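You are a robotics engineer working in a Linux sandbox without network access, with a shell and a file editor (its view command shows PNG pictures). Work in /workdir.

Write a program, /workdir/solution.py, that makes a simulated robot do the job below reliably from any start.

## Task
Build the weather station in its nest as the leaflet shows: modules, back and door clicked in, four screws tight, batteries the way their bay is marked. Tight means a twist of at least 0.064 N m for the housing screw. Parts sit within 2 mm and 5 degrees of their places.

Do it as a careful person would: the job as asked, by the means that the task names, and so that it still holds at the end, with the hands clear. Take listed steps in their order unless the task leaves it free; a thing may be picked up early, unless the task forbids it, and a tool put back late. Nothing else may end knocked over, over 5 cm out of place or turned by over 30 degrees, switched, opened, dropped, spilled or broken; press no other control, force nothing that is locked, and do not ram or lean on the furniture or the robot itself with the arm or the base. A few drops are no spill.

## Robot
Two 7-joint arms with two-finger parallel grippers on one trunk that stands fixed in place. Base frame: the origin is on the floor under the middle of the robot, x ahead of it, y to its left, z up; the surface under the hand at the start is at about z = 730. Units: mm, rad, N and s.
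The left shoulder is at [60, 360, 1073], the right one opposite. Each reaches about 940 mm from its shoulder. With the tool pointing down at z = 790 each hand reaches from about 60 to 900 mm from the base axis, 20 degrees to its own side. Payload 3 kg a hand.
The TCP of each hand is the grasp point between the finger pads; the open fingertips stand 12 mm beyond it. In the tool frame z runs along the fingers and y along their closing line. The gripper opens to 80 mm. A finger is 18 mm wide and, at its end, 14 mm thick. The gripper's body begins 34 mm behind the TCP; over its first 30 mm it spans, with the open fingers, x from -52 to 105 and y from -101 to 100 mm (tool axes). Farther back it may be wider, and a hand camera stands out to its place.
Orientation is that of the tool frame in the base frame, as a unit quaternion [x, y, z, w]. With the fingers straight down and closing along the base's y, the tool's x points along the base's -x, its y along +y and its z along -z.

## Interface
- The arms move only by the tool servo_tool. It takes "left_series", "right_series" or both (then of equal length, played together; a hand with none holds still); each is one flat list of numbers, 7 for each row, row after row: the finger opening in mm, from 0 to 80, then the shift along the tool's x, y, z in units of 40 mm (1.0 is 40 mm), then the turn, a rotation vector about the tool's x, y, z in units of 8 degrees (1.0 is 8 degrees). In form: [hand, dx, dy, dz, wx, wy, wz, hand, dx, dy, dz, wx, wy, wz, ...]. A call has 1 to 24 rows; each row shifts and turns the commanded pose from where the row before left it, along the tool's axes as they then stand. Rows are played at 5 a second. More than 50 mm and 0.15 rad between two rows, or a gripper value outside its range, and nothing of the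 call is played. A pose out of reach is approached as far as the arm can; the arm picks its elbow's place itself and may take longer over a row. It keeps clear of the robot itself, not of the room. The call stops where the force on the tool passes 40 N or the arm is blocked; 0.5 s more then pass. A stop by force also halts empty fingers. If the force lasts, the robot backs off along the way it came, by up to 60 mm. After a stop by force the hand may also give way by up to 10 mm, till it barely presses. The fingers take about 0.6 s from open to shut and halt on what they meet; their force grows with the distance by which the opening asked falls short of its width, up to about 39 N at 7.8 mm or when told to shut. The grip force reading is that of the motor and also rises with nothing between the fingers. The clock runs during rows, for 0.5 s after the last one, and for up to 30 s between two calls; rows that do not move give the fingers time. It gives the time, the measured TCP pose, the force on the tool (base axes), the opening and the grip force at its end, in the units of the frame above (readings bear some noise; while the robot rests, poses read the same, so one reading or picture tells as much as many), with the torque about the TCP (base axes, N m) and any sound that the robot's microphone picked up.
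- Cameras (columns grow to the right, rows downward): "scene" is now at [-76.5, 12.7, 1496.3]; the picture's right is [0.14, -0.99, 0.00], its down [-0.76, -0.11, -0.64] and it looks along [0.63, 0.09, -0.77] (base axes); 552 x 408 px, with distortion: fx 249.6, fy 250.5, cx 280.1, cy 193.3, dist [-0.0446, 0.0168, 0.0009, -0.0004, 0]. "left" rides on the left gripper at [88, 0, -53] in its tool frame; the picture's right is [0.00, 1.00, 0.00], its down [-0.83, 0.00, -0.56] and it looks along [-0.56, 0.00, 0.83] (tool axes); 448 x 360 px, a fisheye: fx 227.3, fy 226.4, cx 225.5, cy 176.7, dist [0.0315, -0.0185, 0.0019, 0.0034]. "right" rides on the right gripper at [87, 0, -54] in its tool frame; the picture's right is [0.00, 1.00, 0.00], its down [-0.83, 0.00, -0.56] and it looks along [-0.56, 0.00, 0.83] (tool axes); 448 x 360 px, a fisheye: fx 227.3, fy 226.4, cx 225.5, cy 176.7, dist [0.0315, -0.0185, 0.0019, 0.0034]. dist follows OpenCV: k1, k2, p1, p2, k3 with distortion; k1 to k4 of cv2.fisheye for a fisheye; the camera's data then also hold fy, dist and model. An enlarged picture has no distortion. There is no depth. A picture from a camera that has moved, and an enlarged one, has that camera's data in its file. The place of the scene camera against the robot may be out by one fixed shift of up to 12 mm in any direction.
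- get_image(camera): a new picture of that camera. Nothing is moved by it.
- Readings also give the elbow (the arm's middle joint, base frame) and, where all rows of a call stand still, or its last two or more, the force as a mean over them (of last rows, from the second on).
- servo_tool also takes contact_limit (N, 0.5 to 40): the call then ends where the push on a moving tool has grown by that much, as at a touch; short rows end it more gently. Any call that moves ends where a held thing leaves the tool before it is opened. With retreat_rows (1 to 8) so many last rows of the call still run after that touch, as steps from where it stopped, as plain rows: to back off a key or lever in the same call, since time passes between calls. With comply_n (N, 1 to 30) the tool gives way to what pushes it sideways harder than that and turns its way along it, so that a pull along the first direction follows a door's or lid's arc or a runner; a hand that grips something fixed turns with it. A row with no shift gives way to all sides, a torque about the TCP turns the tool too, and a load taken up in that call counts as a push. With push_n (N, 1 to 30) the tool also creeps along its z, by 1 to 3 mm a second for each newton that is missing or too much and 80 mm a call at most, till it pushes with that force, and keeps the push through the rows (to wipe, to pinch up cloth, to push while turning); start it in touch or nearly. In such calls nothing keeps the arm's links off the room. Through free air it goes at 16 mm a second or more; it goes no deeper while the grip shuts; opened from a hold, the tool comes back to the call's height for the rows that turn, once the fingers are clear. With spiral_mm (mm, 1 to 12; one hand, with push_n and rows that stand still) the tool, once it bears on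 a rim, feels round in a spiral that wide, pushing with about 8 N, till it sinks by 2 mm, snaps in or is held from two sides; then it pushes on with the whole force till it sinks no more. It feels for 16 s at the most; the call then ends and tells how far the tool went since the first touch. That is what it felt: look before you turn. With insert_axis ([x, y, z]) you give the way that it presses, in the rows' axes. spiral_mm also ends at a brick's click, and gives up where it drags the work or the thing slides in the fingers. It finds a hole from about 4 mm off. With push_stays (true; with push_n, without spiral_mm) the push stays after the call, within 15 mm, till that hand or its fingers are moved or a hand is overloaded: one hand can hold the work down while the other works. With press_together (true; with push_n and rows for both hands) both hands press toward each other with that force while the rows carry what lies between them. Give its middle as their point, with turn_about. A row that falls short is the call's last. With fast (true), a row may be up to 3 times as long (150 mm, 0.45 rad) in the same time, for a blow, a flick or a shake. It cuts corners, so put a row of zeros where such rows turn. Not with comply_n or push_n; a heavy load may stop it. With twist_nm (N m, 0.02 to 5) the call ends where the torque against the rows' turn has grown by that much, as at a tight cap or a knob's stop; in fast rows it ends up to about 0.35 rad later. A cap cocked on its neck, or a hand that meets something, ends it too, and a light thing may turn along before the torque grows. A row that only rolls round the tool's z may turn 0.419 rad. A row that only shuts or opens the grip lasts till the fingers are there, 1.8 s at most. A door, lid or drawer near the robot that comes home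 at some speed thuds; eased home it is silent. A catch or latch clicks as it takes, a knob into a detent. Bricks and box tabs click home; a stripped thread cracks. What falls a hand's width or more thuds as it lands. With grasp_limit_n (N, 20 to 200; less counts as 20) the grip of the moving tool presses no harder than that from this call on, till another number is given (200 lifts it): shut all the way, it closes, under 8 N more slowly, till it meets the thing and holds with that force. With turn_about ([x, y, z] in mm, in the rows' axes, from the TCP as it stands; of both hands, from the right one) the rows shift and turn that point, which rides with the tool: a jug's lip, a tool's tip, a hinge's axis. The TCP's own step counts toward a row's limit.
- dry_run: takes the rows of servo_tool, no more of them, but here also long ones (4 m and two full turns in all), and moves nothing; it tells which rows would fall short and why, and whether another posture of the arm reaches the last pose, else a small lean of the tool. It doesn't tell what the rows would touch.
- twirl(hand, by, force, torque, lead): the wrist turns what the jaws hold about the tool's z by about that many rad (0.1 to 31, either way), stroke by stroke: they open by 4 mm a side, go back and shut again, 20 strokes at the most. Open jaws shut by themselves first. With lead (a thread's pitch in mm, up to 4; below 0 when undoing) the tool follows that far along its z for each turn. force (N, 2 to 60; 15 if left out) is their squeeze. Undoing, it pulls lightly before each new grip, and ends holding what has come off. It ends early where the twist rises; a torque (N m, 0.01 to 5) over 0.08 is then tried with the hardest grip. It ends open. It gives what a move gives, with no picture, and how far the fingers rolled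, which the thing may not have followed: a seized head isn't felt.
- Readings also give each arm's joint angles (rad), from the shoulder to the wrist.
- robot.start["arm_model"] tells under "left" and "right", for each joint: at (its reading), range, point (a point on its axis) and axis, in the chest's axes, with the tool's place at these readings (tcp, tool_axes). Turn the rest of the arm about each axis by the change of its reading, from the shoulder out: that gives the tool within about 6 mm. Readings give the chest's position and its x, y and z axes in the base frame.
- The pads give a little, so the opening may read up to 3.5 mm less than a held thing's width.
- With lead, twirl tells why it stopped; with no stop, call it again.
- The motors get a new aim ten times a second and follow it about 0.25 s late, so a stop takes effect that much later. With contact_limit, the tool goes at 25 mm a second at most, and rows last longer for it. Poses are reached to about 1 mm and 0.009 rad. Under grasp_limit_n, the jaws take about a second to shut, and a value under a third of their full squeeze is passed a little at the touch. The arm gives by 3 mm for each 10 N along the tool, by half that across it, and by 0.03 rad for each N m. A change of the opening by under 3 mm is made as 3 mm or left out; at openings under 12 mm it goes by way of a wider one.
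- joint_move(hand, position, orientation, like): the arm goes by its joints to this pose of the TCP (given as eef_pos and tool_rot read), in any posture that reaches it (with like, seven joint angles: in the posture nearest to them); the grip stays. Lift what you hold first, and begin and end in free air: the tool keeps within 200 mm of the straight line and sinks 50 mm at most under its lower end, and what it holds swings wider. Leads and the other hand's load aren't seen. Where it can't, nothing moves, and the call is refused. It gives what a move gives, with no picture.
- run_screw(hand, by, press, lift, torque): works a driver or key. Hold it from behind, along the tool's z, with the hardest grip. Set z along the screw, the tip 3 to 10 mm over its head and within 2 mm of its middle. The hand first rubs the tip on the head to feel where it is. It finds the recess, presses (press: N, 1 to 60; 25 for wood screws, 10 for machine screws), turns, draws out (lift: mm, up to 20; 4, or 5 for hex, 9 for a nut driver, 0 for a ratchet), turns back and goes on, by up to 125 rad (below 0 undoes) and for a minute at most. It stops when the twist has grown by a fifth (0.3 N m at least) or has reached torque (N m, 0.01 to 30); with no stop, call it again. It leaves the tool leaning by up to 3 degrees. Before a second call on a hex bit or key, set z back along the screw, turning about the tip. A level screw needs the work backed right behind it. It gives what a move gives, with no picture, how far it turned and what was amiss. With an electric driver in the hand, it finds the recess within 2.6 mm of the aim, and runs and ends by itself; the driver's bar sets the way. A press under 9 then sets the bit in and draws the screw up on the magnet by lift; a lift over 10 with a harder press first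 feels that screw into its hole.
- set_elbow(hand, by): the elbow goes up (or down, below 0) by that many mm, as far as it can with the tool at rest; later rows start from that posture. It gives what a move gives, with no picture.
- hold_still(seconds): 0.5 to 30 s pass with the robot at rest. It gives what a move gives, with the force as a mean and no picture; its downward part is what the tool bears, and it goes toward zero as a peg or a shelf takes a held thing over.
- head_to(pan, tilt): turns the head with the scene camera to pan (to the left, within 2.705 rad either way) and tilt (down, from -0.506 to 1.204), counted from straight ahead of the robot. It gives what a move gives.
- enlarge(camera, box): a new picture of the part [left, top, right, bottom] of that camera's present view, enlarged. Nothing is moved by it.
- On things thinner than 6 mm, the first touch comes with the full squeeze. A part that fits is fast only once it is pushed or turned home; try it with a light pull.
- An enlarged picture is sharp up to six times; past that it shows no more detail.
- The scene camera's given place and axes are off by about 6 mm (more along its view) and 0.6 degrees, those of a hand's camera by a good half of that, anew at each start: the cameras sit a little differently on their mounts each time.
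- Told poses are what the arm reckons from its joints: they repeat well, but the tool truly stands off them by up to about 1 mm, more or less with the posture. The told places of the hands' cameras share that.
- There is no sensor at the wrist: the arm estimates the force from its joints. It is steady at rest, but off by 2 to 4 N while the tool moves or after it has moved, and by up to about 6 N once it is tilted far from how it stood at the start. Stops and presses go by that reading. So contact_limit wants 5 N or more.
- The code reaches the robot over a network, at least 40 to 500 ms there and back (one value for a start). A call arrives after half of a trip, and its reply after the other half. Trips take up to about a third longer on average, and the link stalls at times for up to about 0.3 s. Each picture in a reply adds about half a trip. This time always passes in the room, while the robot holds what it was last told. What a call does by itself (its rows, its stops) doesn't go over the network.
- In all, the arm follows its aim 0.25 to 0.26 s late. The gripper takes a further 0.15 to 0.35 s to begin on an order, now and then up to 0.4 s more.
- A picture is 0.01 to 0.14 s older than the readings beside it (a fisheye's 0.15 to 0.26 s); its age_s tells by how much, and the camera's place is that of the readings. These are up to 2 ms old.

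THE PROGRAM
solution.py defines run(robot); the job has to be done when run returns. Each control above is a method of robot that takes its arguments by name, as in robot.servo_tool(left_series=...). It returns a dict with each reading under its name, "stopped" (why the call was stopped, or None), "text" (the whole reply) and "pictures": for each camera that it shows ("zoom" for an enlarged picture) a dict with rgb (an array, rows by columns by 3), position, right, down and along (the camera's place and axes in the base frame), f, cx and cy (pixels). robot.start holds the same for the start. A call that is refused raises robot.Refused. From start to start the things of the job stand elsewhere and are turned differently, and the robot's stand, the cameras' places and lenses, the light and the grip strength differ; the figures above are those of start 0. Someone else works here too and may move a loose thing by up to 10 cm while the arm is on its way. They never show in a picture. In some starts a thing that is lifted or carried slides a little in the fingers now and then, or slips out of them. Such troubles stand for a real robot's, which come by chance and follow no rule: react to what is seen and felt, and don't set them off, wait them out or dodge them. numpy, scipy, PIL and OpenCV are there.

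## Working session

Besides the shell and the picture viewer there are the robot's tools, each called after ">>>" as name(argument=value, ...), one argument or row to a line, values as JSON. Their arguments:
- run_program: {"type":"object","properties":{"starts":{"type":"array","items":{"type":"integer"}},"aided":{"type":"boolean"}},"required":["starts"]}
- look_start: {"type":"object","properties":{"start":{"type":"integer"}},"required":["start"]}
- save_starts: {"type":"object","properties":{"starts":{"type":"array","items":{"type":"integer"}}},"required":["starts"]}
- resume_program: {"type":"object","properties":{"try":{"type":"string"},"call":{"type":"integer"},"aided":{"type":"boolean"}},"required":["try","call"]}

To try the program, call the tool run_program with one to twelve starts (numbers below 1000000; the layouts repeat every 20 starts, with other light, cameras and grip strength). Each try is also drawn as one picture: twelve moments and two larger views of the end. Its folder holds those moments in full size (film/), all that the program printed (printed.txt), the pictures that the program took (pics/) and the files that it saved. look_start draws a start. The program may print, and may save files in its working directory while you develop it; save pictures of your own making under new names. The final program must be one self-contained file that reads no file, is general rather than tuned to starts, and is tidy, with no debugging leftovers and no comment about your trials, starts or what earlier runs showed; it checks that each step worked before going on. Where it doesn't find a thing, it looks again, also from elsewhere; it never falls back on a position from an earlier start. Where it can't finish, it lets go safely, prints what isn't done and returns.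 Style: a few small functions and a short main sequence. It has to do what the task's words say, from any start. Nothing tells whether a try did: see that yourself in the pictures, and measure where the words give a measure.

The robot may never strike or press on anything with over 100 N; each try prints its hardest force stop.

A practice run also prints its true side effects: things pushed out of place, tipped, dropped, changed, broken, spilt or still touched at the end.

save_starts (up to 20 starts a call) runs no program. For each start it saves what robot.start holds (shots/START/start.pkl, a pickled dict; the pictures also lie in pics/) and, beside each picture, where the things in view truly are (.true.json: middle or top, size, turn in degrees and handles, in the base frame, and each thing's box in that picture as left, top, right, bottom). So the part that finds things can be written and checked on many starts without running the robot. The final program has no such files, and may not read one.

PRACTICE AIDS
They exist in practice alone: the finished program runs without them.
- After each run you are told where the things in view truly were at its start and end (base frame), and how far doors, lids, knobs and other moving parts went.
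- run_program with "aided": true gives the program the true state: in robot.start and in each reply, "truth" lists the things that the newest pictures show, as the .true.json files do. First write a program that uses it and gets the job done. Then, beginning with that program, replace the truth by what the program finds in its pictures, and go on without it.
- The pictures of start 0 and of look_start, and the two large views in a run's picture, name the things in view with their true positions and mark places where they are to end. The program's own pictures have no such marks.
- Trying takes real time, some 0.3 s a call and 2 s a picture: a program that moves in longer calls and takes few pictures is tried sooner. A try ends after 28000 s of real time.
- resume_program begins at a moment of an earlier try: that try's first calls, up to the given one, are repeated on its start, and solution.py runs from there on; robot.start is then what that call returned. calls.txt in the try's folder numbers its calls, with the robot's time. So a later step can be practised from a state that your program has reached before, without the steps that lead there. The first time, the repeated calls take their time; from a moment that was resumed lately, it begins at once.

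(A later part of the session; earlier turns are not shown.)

>>> run_program(
  starts=[300,301,302,303,304,305,306,307,308,309,310,311],
  aided=true,
)

```text
start 300: the program ran to its end; ended at 2292 s after 1483 calls; force stops 1, the hardest at 40 N; side effects: none; picture: runs/057_start300/film.png
truly, at the start (base frame, mm): display glass middle [466.0, 350.0, 747.0], turned -90.0 degrees; backlight panel middle [550.0, 350.0, 747.0], turned -90.0 degrees; speaker middle [563.0, -278.0, 745.0], turned -109.0 degrees; main board middle [668.0, -195.0, 752.0], turned -90.0 degrees; key block middle [606.0, -220.0, 749.0], turned 24.0 degrees; radio module middle [673.0, -63.0, 745.0], turned -158.0 degrees; pressure module middle [626.0, -79.0, 744.0], turned 35.0 degrees; station back housing middle [668.0, 355.0, 750.0], turned -90.0 degrees; housing screw middle [468.0, 201.0, 750.0], turned -90.0 degrees; housing screw middle [461.0, -21.0, 741.0], turned 53.0 degrees; housing screw middle [472.0, 28.0, 741.0], turned 149.0 degrees; housing screw middle [484.0, -34.0, 741.0], turned 178.0 degrees; battery door middle [483.0, -160.0, 749.0], turned -90.0 degrees; black and copper battery middle [477.0, -90.0, 745.0], turned 123.0 degrees; black and copper battery middle [619.0, -320.0, 745.0], turned 78.0 degrees; glass rest middle [508.0, 350.0, 742.0], turned -90.0 degrees
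truly, at the end (base frame, mm): display glass middle [569.0, 91.0, 750.0], turned -90.0 degrees; backlight panel middle [569.0, 91.0, 753.0], turned -90.0 degrees; speaker middle [570.0, -21.0, 756.0], turned -164.0 degrees; main board middle [569.0, 73.0, 763.0], turned -90.0 degrees; key block middle [569.0, 75.0, 770.0], turned 90.0 degrees; radio module middle [570.0, 45.0, 766.0], turned -89.0 degrees; pressure module middle [570.0, 17.0, 765.0], turned 0.0 degrees; station back housing middle [569.0, 76.0, 768.0], turned -89.0 degrees; housing screw middle [586.0, 182.0, 776.0], turned -94.0 degrees; housing screw middle [542.0, -20.0, 776.0], turned 53.0 degrees; housing screw middle [598.0, -20.0, 776.0], turned 108.0 degrees; housing screw middle [550.0, 182.0, 776.0], turned -69.0 degrees; battery door middle [569.0, 143.0, 781.0], turned -89.0 degrees; black and copper battery middle [578.0, 143.0, 770.0], turned -90.0 degrees; black and copper battery middle [559.0, 143.0, 770.0], turned -89.0 degrees; glass rest middle [508.0, 350.0, 742.0], turned -90.0 degrees
#1480 k15 The weather station is built.
#1483 k15 real 2520 s, cpu 143 s, sim 2292 s

start 301: the program ran to its end; ended at 2475 s after 1636 calls; force stops 0; side effects: none; picture: runs/057_start301/film.png
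truly, at the start (base frame, mm): display glass middle [516.0, 350.0, 747.0], turned -90.0 degrees; backlight panel middle [600.0, 350.0, 747.0], turned -90.0 degrees; speaker middle [590.0, -265.0, 745.0], turned 125.0 degrees; main board middle [718.0, -195.0, 752.0], turned -90.0 degrees; key block middle [623.0, -225.0, 749.0], turned -90.0 degrees; radio module middle [516.0, -68.0, 745.0], turned 117.0 degrees; pressure module middle [794.0, -195.0, 737.0], turned 163.0 degrees; station back housing middle [718.0, 355.0, 750.0], turned -90.0 degrees; housing screw middle [518.0, 201.0, 750.0], turned -90.0 degrees; housing screw middle [518.0, 167.0, 750.0], turned -90.0 degrees; housing screw middle [533.0, -6.0, 741.0], turned -132.0 degrees; housing screw middle [545.0, 82.0, 741.0], turned 90.0 degrees; battery door middle [533.0, -160.0, 749.0], turned -90.0 degrees; black and copper battery middle [603.0, -329.0, 745.0], turned 155.0 degrees; black and copper battery middle [725.0, -62.0, 745.0], turned 65.0 degrees; cover rest middle [533.0, -160.0, 742.0], turned -90.0 degrees
truly, at the end (base frame, mm): display glass middle [618.0, 89.0, 750.0], turned -90.0 degrees; backlight panel middle [618.0, 89.0, 753.0], turned -89.0 degrees; speaker middle [619.0, -23.0, 756.0], turned 75.0 degrees; main board middle [618.0, 71.0, 763.0], turned -89.0 degrees; key block middle [618.0, 72.0, 770.0], turned -89.0 degrees; radio module middle [618.0, 43.0, 766.0], turned -89.0 degrees; pressure module middle [619.0, 15.0, 765.0], turned -90.0 degrees; station back housing middle [618.0, 74.0, 768.0], turned -89.0 degrees; housing screw middle [599.0, 180.0, 776.0], turned -115.0 degrees; housing screw middle [635.0, 180.0, 776.0], turned -111.0 degrees; battery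 door middle [618.0, 141.0, 781.0], turned -89.0 degrees; black and copper battery middle [608.0, 141.0, 770.0], turned -89.0 degrees; black and copper battery middle [627.0, 141.0, 771.0], turned -90.0 degrees; glass rest middle [558.0, 350.0, 742.0], turned -90.0 degrees; battery cradle middle [523.0, -265.0, 742.0], turned -90.0 degrees; shield roof middle [695.0, 548.0, 738.0], turned -90.0 degrees
#131 k0 Trying again: the left hand was stopped: stopped in row 6 (left hand): the held thing left the tool; the commanded pose is now the measured one.
#1280 k12 Trying again: the screwdriver has slid in the fingers.
#1633 k15 The weather station is built.
#1636 k15 real 2778 s, cpu 171 s, sim 2475 s

start 302: the program ran to its end; ended at 889 s after 535 calls; force stops 0; side effects: none; picture: runs/057_start302/film.png
truly, at the start (base frame, mm): display glass middle [416.0, 300.0, 747.0], turned -90.0 degrees; backlight panel middle [500.0, 300.0, 747.0], turned -90.0 degrees; speaker middle [506.0, -340.0, 745.0], turned 28.0 degrees; main board middle [618.0, -245.0, 752.0], turned -90.0 degrees; key block middle [531.0, -260.0, 749.0], turned -80.0 degrees; radio module middle [406.0, -400.0, 741.0], turned 6.0 degrees; pressure module middle [374.0, -392.0, 737.0], turned -179.0 degrees; station back housing middle [670.0, 335.0, 747.0], turned 8.0 degrees; housing screw middle [436.0, -50.0, 741.0], turned 97.0 degrees; housing screw middle [418.0, 117.0, 750.0], turned -90.0 degrees; housing screw middle [442.0, 31.0, 741.0], turned 162.0 degrees; housing screw middle [411.0, -52.0, 741.0], turned -157.0 degrees; battery door middle [433.0, -210.0, 749.0], turned -90.0 degrees; black and copper battery middle [665.0, -108.0, 745.0],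 turned 3.0 degrees; black and copper battery middle [355.0, -204.0, 745.0], turned -46.0 degrees; battery cradle middle [423.0, -315.0, 742.0], turned -90.0 degrees
truly, at the end (base frame, mm): display glass middle [518.0, 39.0, 750.0], turned -90.0 degrees; backlight panel middle [518.0, 40.0, 753.0], turned -90.0 degrees; speaker middle [506.0, -340.0, 745.0], turned 28.0 degrees; main board middle [618.0, -245.0, 752.0], turned -90.0 degrees; key block middle [531.0, -260.0, 749.0], turned -80.0 degrees; radio module middle [406.0, -400.0, 741.0], turned 5.0 degrees; pressure module middle [374.0, -392.0, 737.0], turned -179.0 degrees; station back housing middle [670.0, 335.0, 747.0], turned 8.0 degrees; housing screw middle [436.0, -50.0, 741.0], turned 97.0 degrees; housing screw middle [418.0, 117.0, 750.0], turned -90.0 degrees; housing screw middle [442.0, 31.0, 741.0], turned 162.0 degrees; housing screw middle [411.0, -52.0, 741.0], turned -157.0 degrees; battery door middle [433.0, -210.0, 749.0], turned -90.0 degrees; black and copper battery middle [665.0, -108.0, 745.0], turned 3.0 degrees; black and copper battery middle [355.0, -204.0, 745.0], turned -46.0 degrees; battery cradle middle [423.0, -315.0, 742.0], turned -90.0 degrees
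#218 k1 Trying again: the backlight is not in its seat.
#246 k1 Trying again: the fingers have no room at the backlight.
#274 k1 Trying again: the fingers have no room at the backlight.
#303 k1 Trying again: the fingers have no room at the backlight.
#331 k1 Trying again: the fingers have no room at the backlight.
#359 k1 Trying again: the fingers have no room at the backlight.
#388 k1 Trying again: the fingers have no room at the backlight.
#417 k1 Trying again: the fingers have no room at the backlight.
#446 k1 Trying again: the fingers have no room at the backlight.
#475 k1 Trying again: the fingers have no room at the backlight.
#504 k1 Trying again: the fingers have no room at the backlight.
#533 k1 Trying again: the fingers have no room at the backlight.
#533 k1 Stopped, because it went wrong again and again. Not done: the inner parts and the back; the screws; the batteries and the door.
#535 k1 real 732 s, cpu 78 s, sim 889 s

start 303: the program ran to its end; ended at 2827 s after 1516 calls; force stops 0; side effects: none; picture: runs/057_start303/film.png
truly, at the start (base frame, mm): display glass middle [516.0, 200.0, 747.0], turned -90.0 degrees; backlight panel middle [600.0, 200.0, 747.0], turned -90.0 degrees; speaker middle [638.0, -434.0, 745.0], turned -113.0 degrees; main board middle [718.0, -345.0, 752.0], turned -90.0 degrees; key block middle [592.0, -415.0, 749.0], turned -157.0 degrees; radio module middle [733.0, -68.0, 745.0], turned 61.0 degrees; pressure module middle [443.0, -310.0, 744.0], turned -33.0 degrees; station back housing middle [718.0, 205.0, 750.0], turned -90.0 degrees; housing screw middle [518.0, 51.0, 750.0], turned -90.0 degrees; housing screw middle [518.0, 17.0, 750.0], turned -90.0 degrees; housing screw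 middle [521.0, -137.0, 741.0], turned -173.0 degrees; housing screw middle [534.0, -98.0, 741.0], turned -123.0 degrees; battery door middle [533.0, -310.0, 749.0], turned -90.0 degrees; black and copper battery middle [504.0, -482.0, 745.0], turned 176.0 degrees; black and copper battery middle [581.0, -304.0, 745.0], turned -76.0 degrees; station front housing middle [618.0, -75.0, 761.0], turned -90.0 degrees
truly, at the end (base frame, mm): display glass middle [618.0, -61.0, 750.0], turned -90.0 degrees; backlight panel middle [618.0, -61.0, 753.0], turned -90.0 degrees; speaker middle [617.0, -173.0, 756.0], turned -163.0 degrees; main board middle [618.0, -79.0, 763.0], turned -90.0 degrees; key block middle [618.0, -78.0, 770.0], turned -90.0 degrees; radio module middle [618.0, -107.0, 766.0], turned -91.0 degrees; pressure module middle [618.0, -135.0, 765.0], turned 89.0 degrees; station back housing middle [618.0, -76.0, 768.0], turned -90.0 degrees; housing screw middle [601.0, 30.0, 776.0], turned -103.0 degrees; housing screw middle [637.0, 30.0, 776.0], turned -104.0 degrees; housing screw middle [646.0, -172.0, 776.0], turned 106.0 degrees; housing screw middle [590.0, -172.0, 776.0], turned -68.0 degrees; battery door middle [618.0, -9.0, 781.0], turned -90.0 degrees; black and copper battery middle [609.0, -9.0, 770.0], turned -91.0 degrees; black and copper battery middle [628.0, -9.0, 770.0], turned -91.0 degrees; battery cradle middle [523.0, -415.0, 742.0], turned -90.0 degrees
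#401 k4 Trying again: the key block is not in its seat.
#486 k4 Trying again: the key block is not in its seat.
#540 k4 Trying again: the key block is no longer where it was.
#1513 k15 The weather station is built.
#1516 k15 real 2755 s, cpu 147 s, sim 2826 s

start 304: the program ran to its end; ended at 3168 s after 1798 calls; force stops 1, the hardest at 41 N; side effects: none; picture: runs/057_start304/film.png
truly, at the start (base frame, mm): display glass middle [566.0, 250.0, 747.0], turned -90.0 degrees; backlight panel middle [650.0, 250.0, 747.0], turned -90.0 degrees; speaker middle [673.0, -385.0, 745.0], turned -90.0 degrees; main board middle [768.0, -295.0, 752.0], turned -90.0 degrees; key block middle [644.0, -337.0, 749.0], turned -179.0 degrees; radio module middle [799.0, -1.0, 745.0], turned -24.0 degrees; pressure module middle [781.0, -404.0, 744.0], turned 37.0 degrees; station back housing middle [768.0, 255.0, 750.0], turned -90.0 degrees; housing screw middle [575.0, -119.0, 741.0], turned 160.0 degrees; housing screw middle [556.0, -33.0, 741.0], turned -139.0 degrees; housing screw middle [571.0, -85.0, 741.0], turned 108.0 degrees; housing screw middle [554.0, -55.0, 741.0], turned 147.0 degrees; battery door middle [583.0, -260.0, 749.0], turned -90.0 degrees; black and copper battery middle [706.0, -259.0, 745.0], turned 107.0 degrees; black and copper battery middle [584.0, -423.0, 745.0], turned 148.0 degrees; glass rest middle [608.0, 250.0, 742.0], turned -90.0 degrees
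truly, at the end (base frame, mm): display glass middle [669.0, -10.0, 750.0], turned -90.0 degrees; backlight panel middle [669.0, -10.0, 753.0], turned -90.0 degrees; speaker middle [669.0, -122.0, 756.0], turned -149.0 degrees; main board middle [669.0, -28.0, 763.0], turned -90.0 degrees; key block middle [668.0, -28.0, 770.0], turned -90.0 degrees; radio module middle [668.0, -56.0, 766.0], turned -90.0 degrees; pressure module middle [668.0, -84.0, 765.0], turned 0.0 degrees; station back housing middle [669.0, -25.0, 768.0], turned -90.0 degrees; housing screw middle [697.0, -121.0, 776.0], turned 119.0 degrees; housing screw middle [687.0, 81.0, 776.0], turned -53.0 degrees; housing screw middle [641.0, -121.0, 776.0], turned 46.0 degrees; housing screw middle [651.0, 81.0, 776.0], turned -166.0 degrees; battery door middle [669.0, 42.0, 781.0], turned -90.0 degrees; black and copper battery middle [678.0, 42.0, 771.0], turned -90.0 degrees; black and copper battery middle [659.0, 42.0, 771.0], turned -90.0 degrees; battery cradle middle [573.0, -365.0, 742.0], turned -90.0 degrees
#486 k5 Trying again: the radio module was not gripped.
#1178 k11 Trying again: the fingers have no room at the screw.
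#1199 k11 Trying again: the fingers have no room at the screw.
#1218 k11 Trying again: the right hand was stopped: stopped in row 2 (right hand): the force on the tool passed its limit at 41 N (the readings are from after the stop); the commanded pose is now the measured one.
#1239 k11 Trying again: the fingers have no room at the screw.
#1264 k11 Trying again: the fingers have no room at the screw.
#1794 k15 The weather station is built.
#1798 k15 real 3039 s, cpu 159 s, sim 3168 s

start 305: the program ran to its end; ended at 2660 s after 1734 calls; force stops 0; side effects: wx driver is still touched; picture: runs/057_start305/film.png
truly, at the start (base frame, mm): display glass middle [566.0, 200.0, 747.0], turned -90.0 degrees; backlight panel middle [650.0, 200.0, 747.0], turned -90.0 degrees; speaker middle [701.0, -419.0, 745.0], turned 100.0 degrees; main board middle [768.0, -345.0, 752.0], turned -90.0 degrees; key block middle [673.0, -375.0, 749.0], turned -90.0 degrees; radio module middle [806.0, -80.0, 745.0], turned -81.0 degrees; pressure module middle [630.0, -497.0, 736.0], turned -70.0 degrees; station back housing middle [830.0, 264.0, 748.0], turned 176.0 degrees; battery door middle [583.0, -310.0, 749.0], turned -90.0 degrees; black and copper battery middle [633.0, -320.0, 745.0], turned -115.0 degrees; black and copper battery middle [524.0, -315.0, 745.0], turned 122.0 degrees; screw rack middle [568.0, 0.0, 743.0], turned 0.0 degrees; battery cradle middle [573.0, -415.0, 742.0], turned -90.0 degrees; cross screwdriver middle [518.0, -160.0, 753.0], turned -90.0 degrees; glass rest middle [608.0, 200.0, 742.0], turned -90.0 degrees; cover rest middle [583.0, -310.0, 742.0], turned -90.0 degrees
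truly, at the end (base frame, mm): display glass middle [668.0, -61.0, 750.0], turned -90.0 degrees; backlight panel middle [668.0, -61.0, 753.0], turned -90.0 degrees; speaker middle [667.0, -172.0, 756.0], turned 9.0 degrees; main board middle [667.0, -79.0, 763.0], turned -90.0 degrees; key block middle [667.0, -78.0, 770.0], turned -91.0 degrees; radio module middle [667.0, -107.0, 766.0], turned -90.0 degrees; pressure module middle [667.0, -135.0, 765.0], turned -1.0 degrees; station back housing middle [668.0, -76.0, 768.0], turned -90.0 degrees; housing screw middle [650.0, 31.0, 776.0], turned -101.0 degrees; housing screw middle [639.0, -171.0, 776.0], turned 125.0 degrees; housing screw middle [686.0, 30.0, 776.0], turned 110.0 degrees; battery door middle [583.0, -310.0, 749.0], turned -90.0 degrees; black and copper battery middle [633.0, -319.0, 745.0], turned -115.0 degrees; black and copper battery middle [524.0, -314.0, 745.0], turned 122.0 degrees; cross screwdriver middle [548.0, -123.0, 877.0], turned -73.0 degrees; screw rack middle [568.0, 1.0, 743.0], turned 0.0 degrees
#400 k4 Trying again: the key block is not in its seat.
#623 k6 Trying again: the fingers have no room at the pressure module.
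#648 k6 Trying again: the pressure module was not gripped.
#675 k6 Trying again: the fingers have no room at the pressure module.
#701 k6 Trying again: the fingers have no room at the pressure module.
#727 k6 Trying again: the fingers have no room at the pressure module.
#752 k6 Trying again: the pressure module was not gripped.
#1662 k12 Trying again: the left hand fell short of its aim.
#1668 k12 Trying again: the left hand fell short of its aim.
#1674 k12 Trying again: the left hand fell short of its aim.
#1680 k12 Trying again: the left hand fell short of its aim.
#1686 k12 Trying again: the left hand fell short of its aim.
#1692 k12 Trying again: the left hand fell short of its aim.
#1698 k12 Trying again: the left hand fell short of its aim.
#1704 k12 Trying again: the left hand fell short of its aim.
#1710 k12 Trying again: the left hand fell short of its aim.
#1716 k12 Trying again: the left hand fell short of its aim.
#1722 k12 Trying again: the left hand fell short of its aim.
#1728 k12 Trying again: the left hand fell short of its aim.
#1728 k12 Stopped, because it went wrong again and again. Not done: the screws; the batteries and the door.
#1734 k12 The hands are not parked, because the left hand fell short of its aim.
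#1734 k12 real 2740 s, cpu 166 s, sim 2660 s

start 306: the program ran to its end; ended at 2638 s after 1481 calls; force stops 0; side effects: none; picture: runs/057_start306/film.png
truly, at the start (base frame, mm): display glass middle [516.0, 250.0, 747.0], turned -90.0 degrees; backlight panel middle [600.0, 250.0, 747.0], turned -90.0 degrees; speaker middle [646.0, -362.0, 745.0], turned 107.0 degrees; main board middle [718.0, -295.0, 752.0], turned -90.0 degrees; key block middle [602.0, -357.0, 749.0], turned -32.0 degrees; radio module middle [785.0, -270.0, 743.0], turned 140.0 degrees; pressure module middle [430.0, -394.0, 744.0], turned 147.0 degrees; station back housing middle [718.0, 255.0, 750.0], turned -90.0 degrees; housing screw middle [518.0, 101.0, 750.0], turned -90.0 degrees; housing screw middle [509.0, -146.0, 741.0], turned 136.0 degrees; housing screw middle [535.0, -136.0, 741.0], turned -154.0 degrees; housing screw middle [507.0, -70.0, 741.0], turned -119.0 degrees; battery door middle [533.0, -260.0, 749.0], turned -90.0 degrees; black and copper battery middle [734.0, -152.0, 745.0], turned -158.0 degrees; black and copper battery middle [577.0, -465.0, 737.0], turned 128.0 degrees; glass rest middle [558.0, 250.0, 742.0], turned -90.0 degrees
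truly, at the end (base frame, mm): display glass middle [620.0, -12.0, 750.0], turned -90.0 degrees; backlight panel middle [620.0, -12.0, 753.0], turned -90.0 degrees; speaker middle [620.0, -124.0, 756.0], turned 57.0 degrees; main board middle [619.0, -30.0, 763.0], turned -90.0 degrees; key block middle [620.0, -29.0, 770.0], turned 90.0 degrees; radio module middle [619.0, -58.0, 766.0], turned -90.0 degrees; station back housing middle [619.0, -27.0, 768.0], turned -90.0 degrees; housing screw middle [637.0, 79.0, 776.0], turned -104.0 degrees; housing screw middle [592.0, -123.0, 776.0], turned 108.0 degrees; housing screw middle [648.0, -123.0, 776.0], turned 119.0 degrees; housing screw middle [601.0, 79.0, 776.0], turned -94.0 degrees; battery door middle [619.0, 40.0, 781.0], turned -90.0 degrees; black and copper battery middle [610.0, 40.0, 770.0], turned -90.0 degrees; black and copper battery middle [628.0, 40.0, 770.0], turned -89.0 degrees; battery cradle middle [523.0, -365.0, 742.0], turned -90.0 degrees; blue plug middle [674.0, -500.0, 736.0], turned 0.0 degrees
#440 k5 Trying again: the radio module was not gripped.
#721 k8 Trying again: the fingers have no room at the screw.
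#1477 k15 The weather station is built.
#1481 k15 real 2632 s, cpu 131 s, sim 2638 s

start 307: the program ran to its end; ended at 2713 s after 1675 calls; force stops 0; side effects: none; picture: runs/057_start307/film.png
truly, at the start (base frame, mm): display glass middle [516.0, 350.0, 747.0], turned -90.0 degrees; backlight panel middle [600.0, 350.0, 747.0], turned -90.0 degrees; speaker middle [623.0, -285.0, 745.0], turned -90.0 degrees; main board middle [718.0, -195.0, 752.0], turned -90.0 degrees; key block middle [623.0, -225.0, 749.0], turned -90.0 degrees; radio module middle [762.0, 93.0, 745.0], turned -33.0 degrees; pressure module middle [772.0, -27.0, 744.0], turned 145.0 degrees; station back housing middle [718.0, 355.0, 750.0], turned -90.0 degrees; housing screw middle [534.0, 15.0, 741.0], turned -140.0 degrees; housing screw middle [514.0, 59.0, 741.0], turned -99.0 degrees; housing screw middle [506.0, 11.0, 741.0], turned 174.0 degrees; battery door middle [533.0, -160.0, 749.0], turned -90.0 degrees; black and copper battery middle [455.0, -287.0, 745.0], turned 121.0 degrees; black and copper battery middle [445.0, -218.0, 745.0], turned 9.0 degrees; cover rest middle [533.0, -160.0, 742.0], turned -90.0 degrees; battery cradle middle [523.0, -265.0, 742.0], turned -90.0 degrees
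truly, at the end (base frame, mm): display glass middle [616.0, 88.0, 750.0], turned -90.0 degrees; backlight panel middle [617.0, 88.0, 753.0], turned -89.0 degrees; speaker middle [617.0, -24.0, 756.0], turned -152.0 degrees; main board middle [617.0, 70.0, 763.0], turned -89.0 degrees; key block middle [617.0, 71.0, 770.0], turned -89.0 degrees; radio module middle [617.0, 42.0, 766.0], turned -90.0 degrees; pressure module middle [618.0, 14.0, 765.0], turned -178.0 degrees; station back housing middle [617.0, 73.0, 768.0], turned -90.0 degrees; housing screw middle [634.0, 179.0, 776.0], turned -46.0 degrees; housing screw middle [598.0, 179.0, 776.0], turned -94.0 degrees; battery door middle [616.0, 140.0, 781.0], turned -90.0 degrees; black and copper battery middle [607.0, 140.0, 770.0], turned -89.0 degrees; black and copper battery middle [626.0, 140.0, 771.0], turned -89.0 degrees; glass rest middle [558.0, 350.0, 742.0], turned -90.0 degrees; battery cradle middle [523.0, -265.0, 742.0], turned -90.0 degrees; shield roof middle [695.0, 548.0, 738.0], turned -90.0 degrees
#400 k4 Trying again: the key block is not in its seat.
#1672 k15 The weather station is built.
#1675 k15 real 2755 s, cpu 164 s, sim 2713 s

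start 308: the program ran to its end; ended at 2514 s after 1713 calls; force stops 0; side effects: none; picture: runs/057_start308/film.png
truly, at the start (base frame, mm): display glass middle [566.0, 200.0, 747.0], turned -90.0 degrees; backlight panel middle [650.0, 200.0, 747.0], turned -90.0 degrees; speaker middle [702.0, -443.0, 745.0], turned -71.0 degrees; main board middle [768.0, -345.0, 752.0], turned -90.0 degrees; key block middle [644.0, -380.0, 749.0], turned -76.0 degrees; radio module middle [799.0, -105.0, 745.0], turned 54.0 degrees; pressure module middle [506.0, -499.0, 737.0], turned 100.0 degrees; station back housing middle [768.0, 205.0, 750.0], turned -90.0 degrees; battery door middle [583.0, -310.0, 749.0], turned -90.0 degrees; black and copper battery middle [509.0, -356.0, 745.0], turned -130.0 degrees; black and copper battery middle [711.0, -389.0, 745.0], turned -88.0 degrees; screw rack middle [568.0, 0.0, 743.0], turned 0.0 degrees; battery cradle middle [573.0, -415.0, 742.0], turned -90.0 degrees; cover rest middle [583.0, -310.0, 742.0], turned -90.0 degrees; cross screwdriver middle [518.0, -160.0, 753.0], turned -90.0 degrees; station front housing middle [668.0, -75.0, 761.0], turned -90.0 degrees
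truly, at the end (base frame, mm): display glass middle [667.0, -60.0, 750.0], turned -90.0 degrees; backlight panel middle [667.0, -60.0, 753.0], turned -90.0 degrees; speaker middle [667.0, -172.0, 756.0], turned -103.0 degrees; main board middle [667.0, -78.0, 763.0], turned -90.0 degrees; key block middle [667.0, -77.0, 770.0], turned 90.0 degrees; radio module middle [667.0, -106.0, 766.0], turned -90.0 degrees; pressure module middle [667.0, -134.0, 765.0], turned 90.0 degrees; station back housing middle [667.0, -75.0, 768.0], turned -90.0 degrees; housing screw middle [649.0, 31.0, 776.0], turned -164.0 degrees; battery door middle [667.0, -8.0, 781.0], turned -90.0 degrees; black and copper battery middle [676.0, -8.0, 771.0], turned -89.0 degrees; black and copper battery middle [658.0, -8.0, 770.0], turned -90.0 degrees; battery cradle middle [573.0, -415.0, 742.0], turned -90.0 degrees; cover rest middle [583.0, -310.0, 742.0], turned -90.0 degrees; blue plug middle [724.0, -550.0, 736.0], turned 0.0 degrees; spacer middle [734.0, 500.0, 743.0], turned -90.0 degrees
#1365 k12 Trying again: the fingers have no room at the battery.
#1428 k12 Trying again: the fingers have no room at the battery.
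#1710 k15 The weather station is built.
#1713 k15 real 2646 s, cpu 152 s, sim 2514 s

start 309: the program ran to its end; ended at 2498 s after 1624 calls; force stops 0; side effects: none; picture: runs/057_start309/film.png
truly, at the start (base frame, mm): display glass middle [466.0, 200.0, 747.0], turned -90.0 degrees; backlight panel middle [550.0, 200.0, 747.0], turned -90.0 degrees; speaker middle [590.0, -437.0, 745.0], turned 44.0 degrees; main board middle [668.0, -345.0, 752.0], turned -90.0 degrees; key block middle [573.0, -375.0, 749.0], turned -90.0 degrees; radio module middle [639.0, -243.0, 745.0], turned 51.0 degrees; pressure module middle [702.0, -70.0, 744.0], turned -157.0 degrees; station back housing middle [668.0, 205.0, 750.0], turned -90.0 degrees; housing screw middle [468.0, 51.0, 750.0], turned -90.0 degrees; housing screw middle [470.0, -82.0, 741.0], turned -68.0 degrees; housing screw middle [479.0, -137.0, 741.0], turned -100.0 degrees; housing screw middle [495.0, -57.0, 741.0], turned -118.0 degrees; battery door middle [483.0, -310.0, 749.0], turned -90.0 degrees; black and copper battery middle [417.0, -324.0, 745.0], turned 68.0 degrees; black and copper battery middle [411.0, -402.0, 745.0], turned -148.0 degrees; leaflet middle [862.0, -20.0, 863.0], turned -88.0 degrees
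truly, at the end (base frame, mm): display glass middle [570.0, -61.0, 750.0], turned -91.0 degrees; backlight panel middle [570.0, -61.0, 753.0], turned -91.0 degrees; speaker middle [569.0, -173.0, 756.0], turned -6.0 degrees; main board middle [570.0, -79.0, 763.0], turned -90.0 degrees; key block middle [570.0, -78.0, 770.0], turned -91.0 degrees; radio module middle [569.0, -107.0, 766.0], turned -90.0 degrees; pressure module middle [569.0, -135.0, 765.0], turned -91.0 degrees; station back housing middle [570.0, -76.0, 768.0], turned -91.0 degrees; housing screw middle [588.0, 30.0, 776.0], turned -102.0 degrees; housing screw middle [552.0, 30.0, 776.0], turned -96.0 degrees; housing screw middle [541.0, -172.0, 776.0], turned -112.0 degrees; housing screw middle [597.0, -172.0, 776.0], turned 91.0 degrees; battery door middle [570.0, -9.0, 781.0], turned -90.0 degrees; black and copper battery middle [579.0, -9.0, 770.0], turned -90.0 degrees; black and copper battery middle [561.0, -9.0, 770.0], turned -90.0 degrees; battery cradle middle [473.0, -415.0, 742.0], turned -90.0 degrees
#413 k4 Trying again: the key block is not in its seat.
#762 k8 Trying again: the fingers have no room at the screw.
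#785 k8 Trying again: the fingers have no room at the screw.
#808 k8 Trying again: the fingers have no room at the screw.
#1065 k10 Trying again: the fingers have no room at the screw.
#1621 k15 The weather station is built.
#1624 k15 real 2701 s, cpu 161 s, sim 2498 s

start 310: the program ran to its end; ended at 2177 s after 1408 calls; force stops 0; side effects: none; picture: runs/057_start310/film.png
truly, at the start (base frame, mm): display glass middle [516.0, 200.0, 747.0], turned -90.0 degrees; backlight panel middle [600.0, 200.0, 747.0], turned -90.0 degrees; speaker middle [638.0, -421.0, 745.0], turned 41.0 degrees; main board middle [718.0, -345.0, 752.0], turned -90.0 degrees; key block middle [623.0, -375.0, 749.0], turned -90.0 degrees; radio module middle [640.0, -478.0, 745.0], turned 89.0 degrees; pressure module middle [735.0, -178.0, 744.0], turned -56.0 degrees; station back housing middle [718.0, 205.0, 750.0], turned -90.0 degrees; housing screw middle [518.0, 51.0, 750.0], turned -90.0 degrees; housing screw middle [529.0, -196.0, 741.0], turned -114.0 degrees; housing screw middle [518.0, -17.0, 750.0], turned -90.0 degrees; housing screw middle [539.0, -103.0, 741.0], turned -126.0 degrees; battery door middle [533.0, -310.0, 749.0], turned -90.0 degrees; black and copper battery middle [455.0, -294.0, 745.0], turned 8.0 degrees; black and copper battery middle [583.0, -474.0, 745.0], turned 163.0 degrees; battery cradle middle [523.0, -415.0, 742.0], turned -90.0 degrees
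truly, at the end (base frame, mm): display glass middle [617.0, -60.0, 750.0], turned -90.0 degrees; backlight panel middle [617.0, -60.0, 753.0], turned -90.0 degrees; speaker middle [618.0, -172.0, 756.0], turned -11.0 degrees; main board middle [617.0, -78.0, 763.0], turned -90.0 degrees; key block middle [617.0, -77.0, 770.0], turned -90.0 degrees; radio module middle [617.0, -106.0, 766.0], turned -90.0 degrees; pressure module middle [617.0, -134.0, 765.0], turned 0.0 degrees; station back housing middle [617.0, -75.0, 768.0], turned -90.0 degrees; housing screw middle [635.0, 31.0, 776.0], turned -105.0 degrees; housing screw middle [645.0, -171.0, 776.0], turned -95.0 degrees; housing screw middle [599.0, 31.0, 776.0], turned -7.0 degrees; housing screw middle [589.0, -171.0, 776.0], turned -47.0 degrees; battery door middle [617.0, -8.0, 781.0], turned -90.0 degrees; black and copper battery middle [608.0, -8.0, 770.0], turned -90.0 degrees; black and copper battery middle [626.0, -8.0, 770.0], turned -89.0 degrees; battery cradle middle [523.0, -415.0, 742.0], turned -90.0 degrees
#129 k0 Trying again: the left hand was stopped: stopped in row 4 (left hand): the held thing left the tool; the commanded pose is now the measured one.
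#474 k5 Trying again: the fingers have no room at the radio module.
#1405 k15 The weather station is built.
#1408 k15 real 2394 s, cpu 124 s, sim 2177 s

start 311: the program ran to its end; ended at 2744 s after 1796 calls; force stops 0; side effects: sh solar was pushed out of place; picture: runs/057_start311/film.png
truly, at the start (base frame, mm): display glass middle [516.0, 350.0, 747.0], turned -90.0 degrees; backlight panel middle [600.0, 350.0, 747.0], turned -90.0 degrees; speaker middle [561.0, -217.0, 745.0], turned 8.0 degrees; main board middle [718.0, -195.0, 752.0], turned -90.0 degrees; key block middle [642.0, -266.0, 749.0], turned -128.0 degrees; radio module middle [443.0, -173.0, 745.0], turned 69.0 degrees; pressure module middle [531.0, -105.0, 744.0], turned -27.0 degrees; station back housing middle [718.0, 355.0, 750.0], turned -90.0 degrees; housing screw middle [535.0, 17.0, 741.0], turned -150.0 degrees; housing screw middle [518.0, 167.0, 750.0], turned -90.0 degrees; housing screw middle [543.0, 83.0, 741.0], turned -150.0 degrees; housing screw middle [517.0, 52.0, 741.0], turned 174.0 degrees; battery door middle [533.0, -160.0, 749.0], turned -90.0 degrees; black and copper battery middle [554.0, -348.0, 742.0], turned 61.0 degrees; black and copper battery middle [700.0, -307.0, 745.0], turned 67.0 degrees; cover rest middle [533.0, -160.0, 742.0], turned -90.0 degrees
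truly, at the end (base frame, mm): display glass middle [618.0, 91.0, 750.0], turned -90.0 degrees; backlight panel middle [618.0, 91.0, 753.0], turned -90.0 degrees; speaker middle [619.0, -22.0, 756.0], turned -39.0 degrees; main board middle [619.0, 73.0, 763.0], turned -90.0 degrees; key block middle [618.0, 73.0, 770.0], turned -90.0 degrees; radio module middle [619.0, 45.0, 766.0], turned -89.0 degrees; pressure module middle [619.0, 17.0, 765.0], turned 0.0 degrees; station back housing middle [619.0, 76.0, 768.0], turned -90.0 degrees; battery door middle [533.0, -160.0, 749.0], turned -90.0 degrees; black and copper battery middle [555.0, -349.0, 742.0], turned 61.0 degrees; black and copper battery middle [609.0, 143.0, 770.0], turned -90.0 degrees; glass rest middle [557.0, 350.0, 742.0], turned -90.0 degrees; battery cradle middle [523.0, -265.0, 742.0], turned -90.0 degrees; shield roof middle [695.0, 548.0, 738.0], turned -90.0 degrees; blue plug middle [674.0, -400.0, 736.0], turned 0.0 degrees; spacer middle [684.0, 650.0, 743.0], turned -90.0 degrees
#1411 k13 Trying again: the battery was not gripped.
#1440 k13 Trying again: the battery was not gripped.
#1465 k13 Trying again: the battery was not gripped.
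#1479 k13 Trying again: the battery is no longer where it was.
#1618 k13 Trying again: the battery was not gripped.
#1631 k13 Trying again: the battery is no longer where it was.
#1795 k13 Stopped, because no battery is to be found. Not done: the batteries and the door.
#1796 k13 real 2809 s, cpu 223 s, sim 2744 s
```

```bash
cd /workdir; grep -h "check_seated" runs/057*/log.txt | awk '{$1="";$2="";$3="";$4="";print}' | sed 's/\] \[[0-9. ]*\] lean.*TRUE/] TRUE/' | sort | cut -c1-110; ls runs/057_start302/f02[01]* runs/057_start30[3579]/f04[01]*seated*
```

```text
    BACKLIGHT q0.92 moved [-0.1 -0.2 1.3] [ 0.5 0.1 -0.1] [617.8 -60.5 752.7] lean[0.4 0.2] yaw-0.2 TRUE d=[-0
    BACKLIGHT q0.96 moved [ 0.3 -0.2 0.7] [ 0.3 0.2 -0.1] [568.8 -59.3 752.1] lean[0.3 0.2] yaw-0.1 TRUE d=[0.
    BACKLIGHT q0.96 moved [-0. -0. 1.2] [ 0. 0.1 -0.2] [668.5 -9.4 752.6] lean[ 0. -0.1] yaw-0.1 TRUE d=[0.5 0
    BACKLIGHT q0.96 moved [-0.2 -0.4 0.7] [0.5 0.1 0.1] [668.4 -60.2 752.3] lean[0.4 0. ] yaw0.1 TRUE d=[ 0.4 
    BACKLIGHT q0.96 moved [-0.2 0.6 1.8] [ 0.4 0.2 -0.1] TRUE d=[-0.3 -0.5 1.8] yaw-90.0 tilt0
    BACKLIGHT q0.98 moved [ 0.2 -0. 1.1] [-0. 0. -0.1] TRUE d=[-1.6 0.1 1.5] yaw-90.0 tilt0
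    BACKLIGHT q0.99 moved [-0.1 -0.6 0.6] [ 0.1 -0.1 0.3] [667.8 -60.3 752.2] lean[ 0.1 -0.1] yaw0.3 TRUE d=[-
    BACKLIGHT q0.99 moved [0.2 0.2 1.1] [ 0.1 -0. -0.1] [618.6 -9.6 752.6] lean[ 0.2 -0. ] yaw-0.1 TRUE d=[-0.
    BACKLIGHT q1.00 moved [ 0. -0.1 0.8] [-0.1 -0.2 -0.1] TRUE d=[ 0. -0.9 0.8] yaw-90.0 tilt0
    BACKLIGHT q1.00 moved [-0. 0.6 1.1] [ 0. -0.1 0.2] TRUE d=[0.2 0.2 1. ] yaw-90.0 tilt0
    BACKLIGHT q1.00 moved [0. 0.1 0.6] [0. 0. 0.2] [617.9 -59.6 752. ] lean[0. 0.] yaw0.2 TRUE d=[-0.1 0.1 0.5
    BACKLIGHT q1.00 moved [0.1 0.3 0.8] [0.2 0. 0.2] TRUE d=[0.2 0.5 0.9] yaw-90.0 tilt0
    BOARD q0.81 moved [-0.8 -0. 0.5] [-0.1 -0.4 -0.5] [617.4 -77.8 757.9] lean[-0.1 -0.3] yaw-0.4 TRUE d=[-0.7
    BOARD q0.83 moved [0.2 0.2 0.6] [ 0.1 -0.1 0.2] [668.5 -26.8 757.9] lean[-0. -0.2] yaw0.0 TRUE d=[0.4 0.2 
    BOARD q0.84 moved [ 0.3 -0.5 0.7] [ 0. -0.3 -0.4] TRUE d=[-1.4 0.1 0.5] yaw-90.0 tilt0
    BOARD q0.85 moved [ 0.1 -0.6 0.6] [-0.1 -0.5 0.5] TRUE d=[ 0.2 -0. 0.8] yaw-89.0 tilt0
    BOARD q0.86 moved [ 0.2 -0.4 0.2] [ 0. 0. -0.1] [667.7 -77.9 757.4] lean[-0. 0.] yaw-0.3 TRUE d=[-0.3 0.1 
    BOARD q0.86 moved [-0.7 -0.3 0.3] [-0. -0.2 -0.4] [617.4 -77.9 757.5] lean[-0.2 -0.2] yaw-0.4 TRUE d=[-0.6
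    BOARD q0.87 moved [-0.6 0.3 0.6] [ 0. -0.2 0.1] TRUE d=[0.1 0.1 0.5] yaw-90.0 tilt0
    BOARD q0.88 moved [ 0.1 0.7 -0.1] [ 0.1 -0.3 -0.2] [668.4 -77.6 756.9] lean[-0.1 -0.5] yaw-0.1 TRUE d=[-0.
    BOARD q0.88 moved [ 0.6 -0.3 0.2] [-0.1 -0.1 0.1] [569.6 -77.3 757.3] lean[-0. -0.2] yaw0.2 TRUE d=[0.5 0.
    BOARD q0.88 moved [ 0.6 -0.6 0.1] [-0. 0. 0.1] [619. -29.1 757.4] lean[-0.1 0. ] yaw0.1 TRUE d=[ 0. -0.1 0
    BOARD q0.90 moved [0.3 0.6 0.3] [-0.1 -0.4 -0.2] TRUE d=[ 0.1 -0.4 0.2] yaw-90.0 tilt0
    GLASS q0.58 moved [ 1.4 -0.3 0.9] [ 0.2 0.1 -0. ] TRUE d=[ 0.4 -0.4 1. ] yaw-90.0 tilt0
    GLASS q0.59 moved [-0. 0.5 0.6] [0.1 0.1 0.2] [568.5 -59.1 749. ] lean[0.1 0.1] yaw0.3 TRUE d=[ 0.5 -0.1 0
    GLASS q0.60 moved [-0. -0.2 0.7] [-0.1 -0.1 -0.4] TRUE d=[-0.1 -0.1 0.8] yaw-90.0 tilt0
    GLASS q0.64 moved [-0.3 -0.4 0.3] [-0.1 0.1 -0.3] [617.6 -60.2 748.9] lean[-0.2 0.1] yaw-0.3 TRUE d=[-0.4 
    GLASS q0.72 moved [ 0.3 -0.2 0.9] [ 0.2 -0.3 0.3] [618.2 -9.7 749.5] lean[ 0.3 -0.3] yaw0.4 TRUE d=[0.1 0.
    GLASS q0.72 moved [-0.2 -0.6 0.6] [-0.1 -0.2 0.1] [617.7 -60.8 748.9] lean[-0.2 -0.2] yaw0.1 TRUE d=[-0.3 
    GLASS q0.73 moved [-0.1 0. 0.6] [-0.1 0.1 -0.2] [668.5 -9.3 749.3] lean[-0.1 -0.1] yaw-0.1 TRUE d=[0.5 0.7
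    GLASS q0.73 moved [-0.9 -0.4 0.6] [-0.1 0.1 0.2] TRUE d=[-1.3 -0. 1. ] yaw-90.0 tilt0
    GLASS q0.74 moved [-0.1 -0.4 0.2] [ 0. 0. -0.] [667.9 -60.1 748.7] lean[ 0. -0.1] yaw-0.0 TRUE d=[-0.1 -0.
    GLASS q0.76 moved [ 0.3 -0. 0.8] [-0.1 -0.4 0.3] TRUE d=[-0.9 -0.3 0.6] yaw-90.0 tilt0
    GLASS q0.79 moved [ 0.2 -0.5 0.5] [-0.2 -0.2 0.1] TRUE d=[0.3 0.1 0.7] yaw-90.0 tilt0
    GLASS q0.81 moved [ 0.3 -0.3 0.6] [ 0.2 -0.2 0.4] [668.1 -59.9 749.1] lean[ 0.1 -0.1] yaw0.3 TRUE d=[0.1 0
    KEYS q0.56 moved [ 0.1 -0.5 0.8] [ 1. 0. -0.2] [667.8 -77.1 759.8] lean[1. 0.1] yaw-0.5 TRUE d=[-0.2 -0.3 
    KEYS q0.57 moved [-0.4 0.1 0.6] [-0.2 0.6 0.3] [616.2 -75.8 760.1] lean[-0.3 0.5] yaw0.2 TRUE d=[-0.7 -0.7
    KEYS q0.65 moved [ 0.3 -0.9 1.8] [1.2 0.4 0.5] TRUE d=[-1.8 -0.8 1.3] yaw-90.0 tilt0
    KEYS q0.69 moved [0.4 0.9 1.1] [0. 0.4 0.2] [667.3 -75.9 759.6] lean[-0.1 0.2] yaw0.4 TRUE d=[-0.6 0.1 -0.
    KEYS q0.70 moved [-0.4 0.7 1.5] [-0.9 0.6 0.4] TRUE d=[-0.3 -0.7 0.8] yaw-90.0 tilt0
    KEYS q0.72 moved [ 0.5 -0.1 1.1] [-0.5 0.3 0.2] [617.9 -76.8 760.2] lean[-0.6 0.3] yaw-0.1 TRUE d=[-0. -0.
    KEYS q0.72 moved [ 0.7 -0.3 1.4] [-0.2 0.4 -0.1] TRUE d=[-0.1 -0.2 1.2] yaw91.0 tilt0
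    KEYS q0.72 moved [-0.4 -0.2 1.6] [-0.7 0.8 0.3] TRUE d=[-0.3 0.1 1.2] yaw-90.0 tilt0
    KEYS q0.73 moved [ 0.1 -0.4 1.9] [0.7 0.2 0.3] [617. -76.4 761.3] lean[0.6 0.1] yaw0.2 TRUE d=[ 0. -0.5 1.
    KEYS q0.73 moved [ 0.2 -0.2 1.4] [ 0.1 0.2 -0.3] [668.6 -25.8 760.6] lean[-0.1 0.1] yaw-0.4 TRUE d=[0.6 0.
    KEYS q0.73 moved [-0.1 -0.7 1.7] [ 1.2 0.2 -0.1] [619. -28.4 760.5] lean[1.2 0.3] yaw0.0 TRUE d=[0. 0.4 0.
    KEYS q0.73 moved [-0.8 -0.5 2. ] [-1. 0.6 0.5] [667.7 -77.1 760.7] lean[-1.1 0.4] yaw0.5 TRUE d=[-0.2 0.1 
    KEYS q0.74 moved [ 0.5 -0.4 1.7] [ 1.2 0.3 -0. ] TRUE d=[-1.4 -0.5 1.3] yaw-90.0 tilt0
    KEYS q0.74 moved [-0.2 -0. 2.2] [0.8 0.1 0.3] [617.2 -76.4 761.3] lean[0.8 0.1] yaw0.0 TRUE d=[-0.8 -0.5 1
    KEYS q0.75 moved [ 0.1 -0.5 1.8] [-1.6 0.3 -0.2] [569.6 -77. 760.8] lean[-1.5 0.2] yaw-0.0 TRUE d=[-0.3 0.
    KEYS q0.75 moved [-0.5 0.1 1.3] [0.1 0.4 0.1] [568.9 -76.4 760.5] lean[0.2 0.3] yaw0.2 TRUE d=[-0. 0.6 0.8
    SPEAKER q0.75 moved [0.7 0. 0.4] [-0.4 -0.1 0.1] [ 618.5 -171. 749.5] lean[-0.4 -0. ] yaw-0.1 TRUE d=[-0.5
    SPEAKER q0.76 moved [0. 0.1 0.5] [-0.6 -0.2 0.2] [567.9 -21. 750. ] lean[-0.6 -0.1] yaw-0.1 TRUE d=[-0.1 0
    SPEAKER q0.77 moved [ 0.3 -1.1 0.4] [-0.1 -0. -0.3] [619.1 -22.8 749.3] lean[-0.2 -0. ] yaw-0.3 TRUE d=[ 0
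    SPEAKER q0.77 moved [ 0.3 -1.3 0.4] [-0.1 0.1 0.2] [ 618.8 -122.3 749.2] lean[-0. 0.1] yaw0.2 TRUE d=[-0.2
    SPEAKER q0.78 moved [ 0.5 -1.8 0.6] [-0.2 -0.3 0. ] [616.6 -22.4 749.7] lean[-0. -0.2] yaw0.1 TRUE d=[-1.4
    SPEAKER q0.78 moved [-0.5 -0.1 -0.1] [-0.4 -0.3 -0.2] [617.6 -20.8 749.1] lean[-0.4 -0.3] yaw-0.4 TRUE d=[
    SPEAKER q0.78 moved [-1.6 -0.3 1.3] [ 0.1 -0.1 -0.2] [ 667. -120.9 750.2] lean[-0. -0.2] yaw-0.3 TRUE d=[-
    SPEAKER q0.79 moved [ 0.2 -0.1 0.5] [ 0. 0. -0.3] [ 569.3 -170.3 749.2] lean[ 0.1 -0.1] yaw-0.2 TRUE d=[ 0
    SPEAKER q0.80 moved [ 0.1 -1.3 0.2] [-0.1 -0.1 0.2] [ 668.6 -172.2 748.8] lean[-0.1 -0.3] yaw0.2 TRUE d=[ 
    SPEAKER q0.82 moved [ 0.3 -0.2 -0. ] [-0.2 -0.4 0.1] [ 617.9 -171.2 749. ] lean[-0.2 -0.3] yaw0.0 TRUE d=[
    SPEAKER q0.85 moved [-0.5 -0.1 0.2] [-0. -0.2 0. ] [ 667.6 -170.9 749.1] lean[-0. -0.1] yaw-0.1 TRUE d=[ 0
runs/057_start302/f0218_check_seated_BACKLIGHT.jpg
runs/057_start303/f0401_check_seated_KEYS.jpg
runs/057_start305/f0400_check_seated_KEYS.jpg
runs/057_start307/f0400_check_seated_KEYS.jpg
runs/057_start309/f0413_check_seated_KEYS.jpg
```

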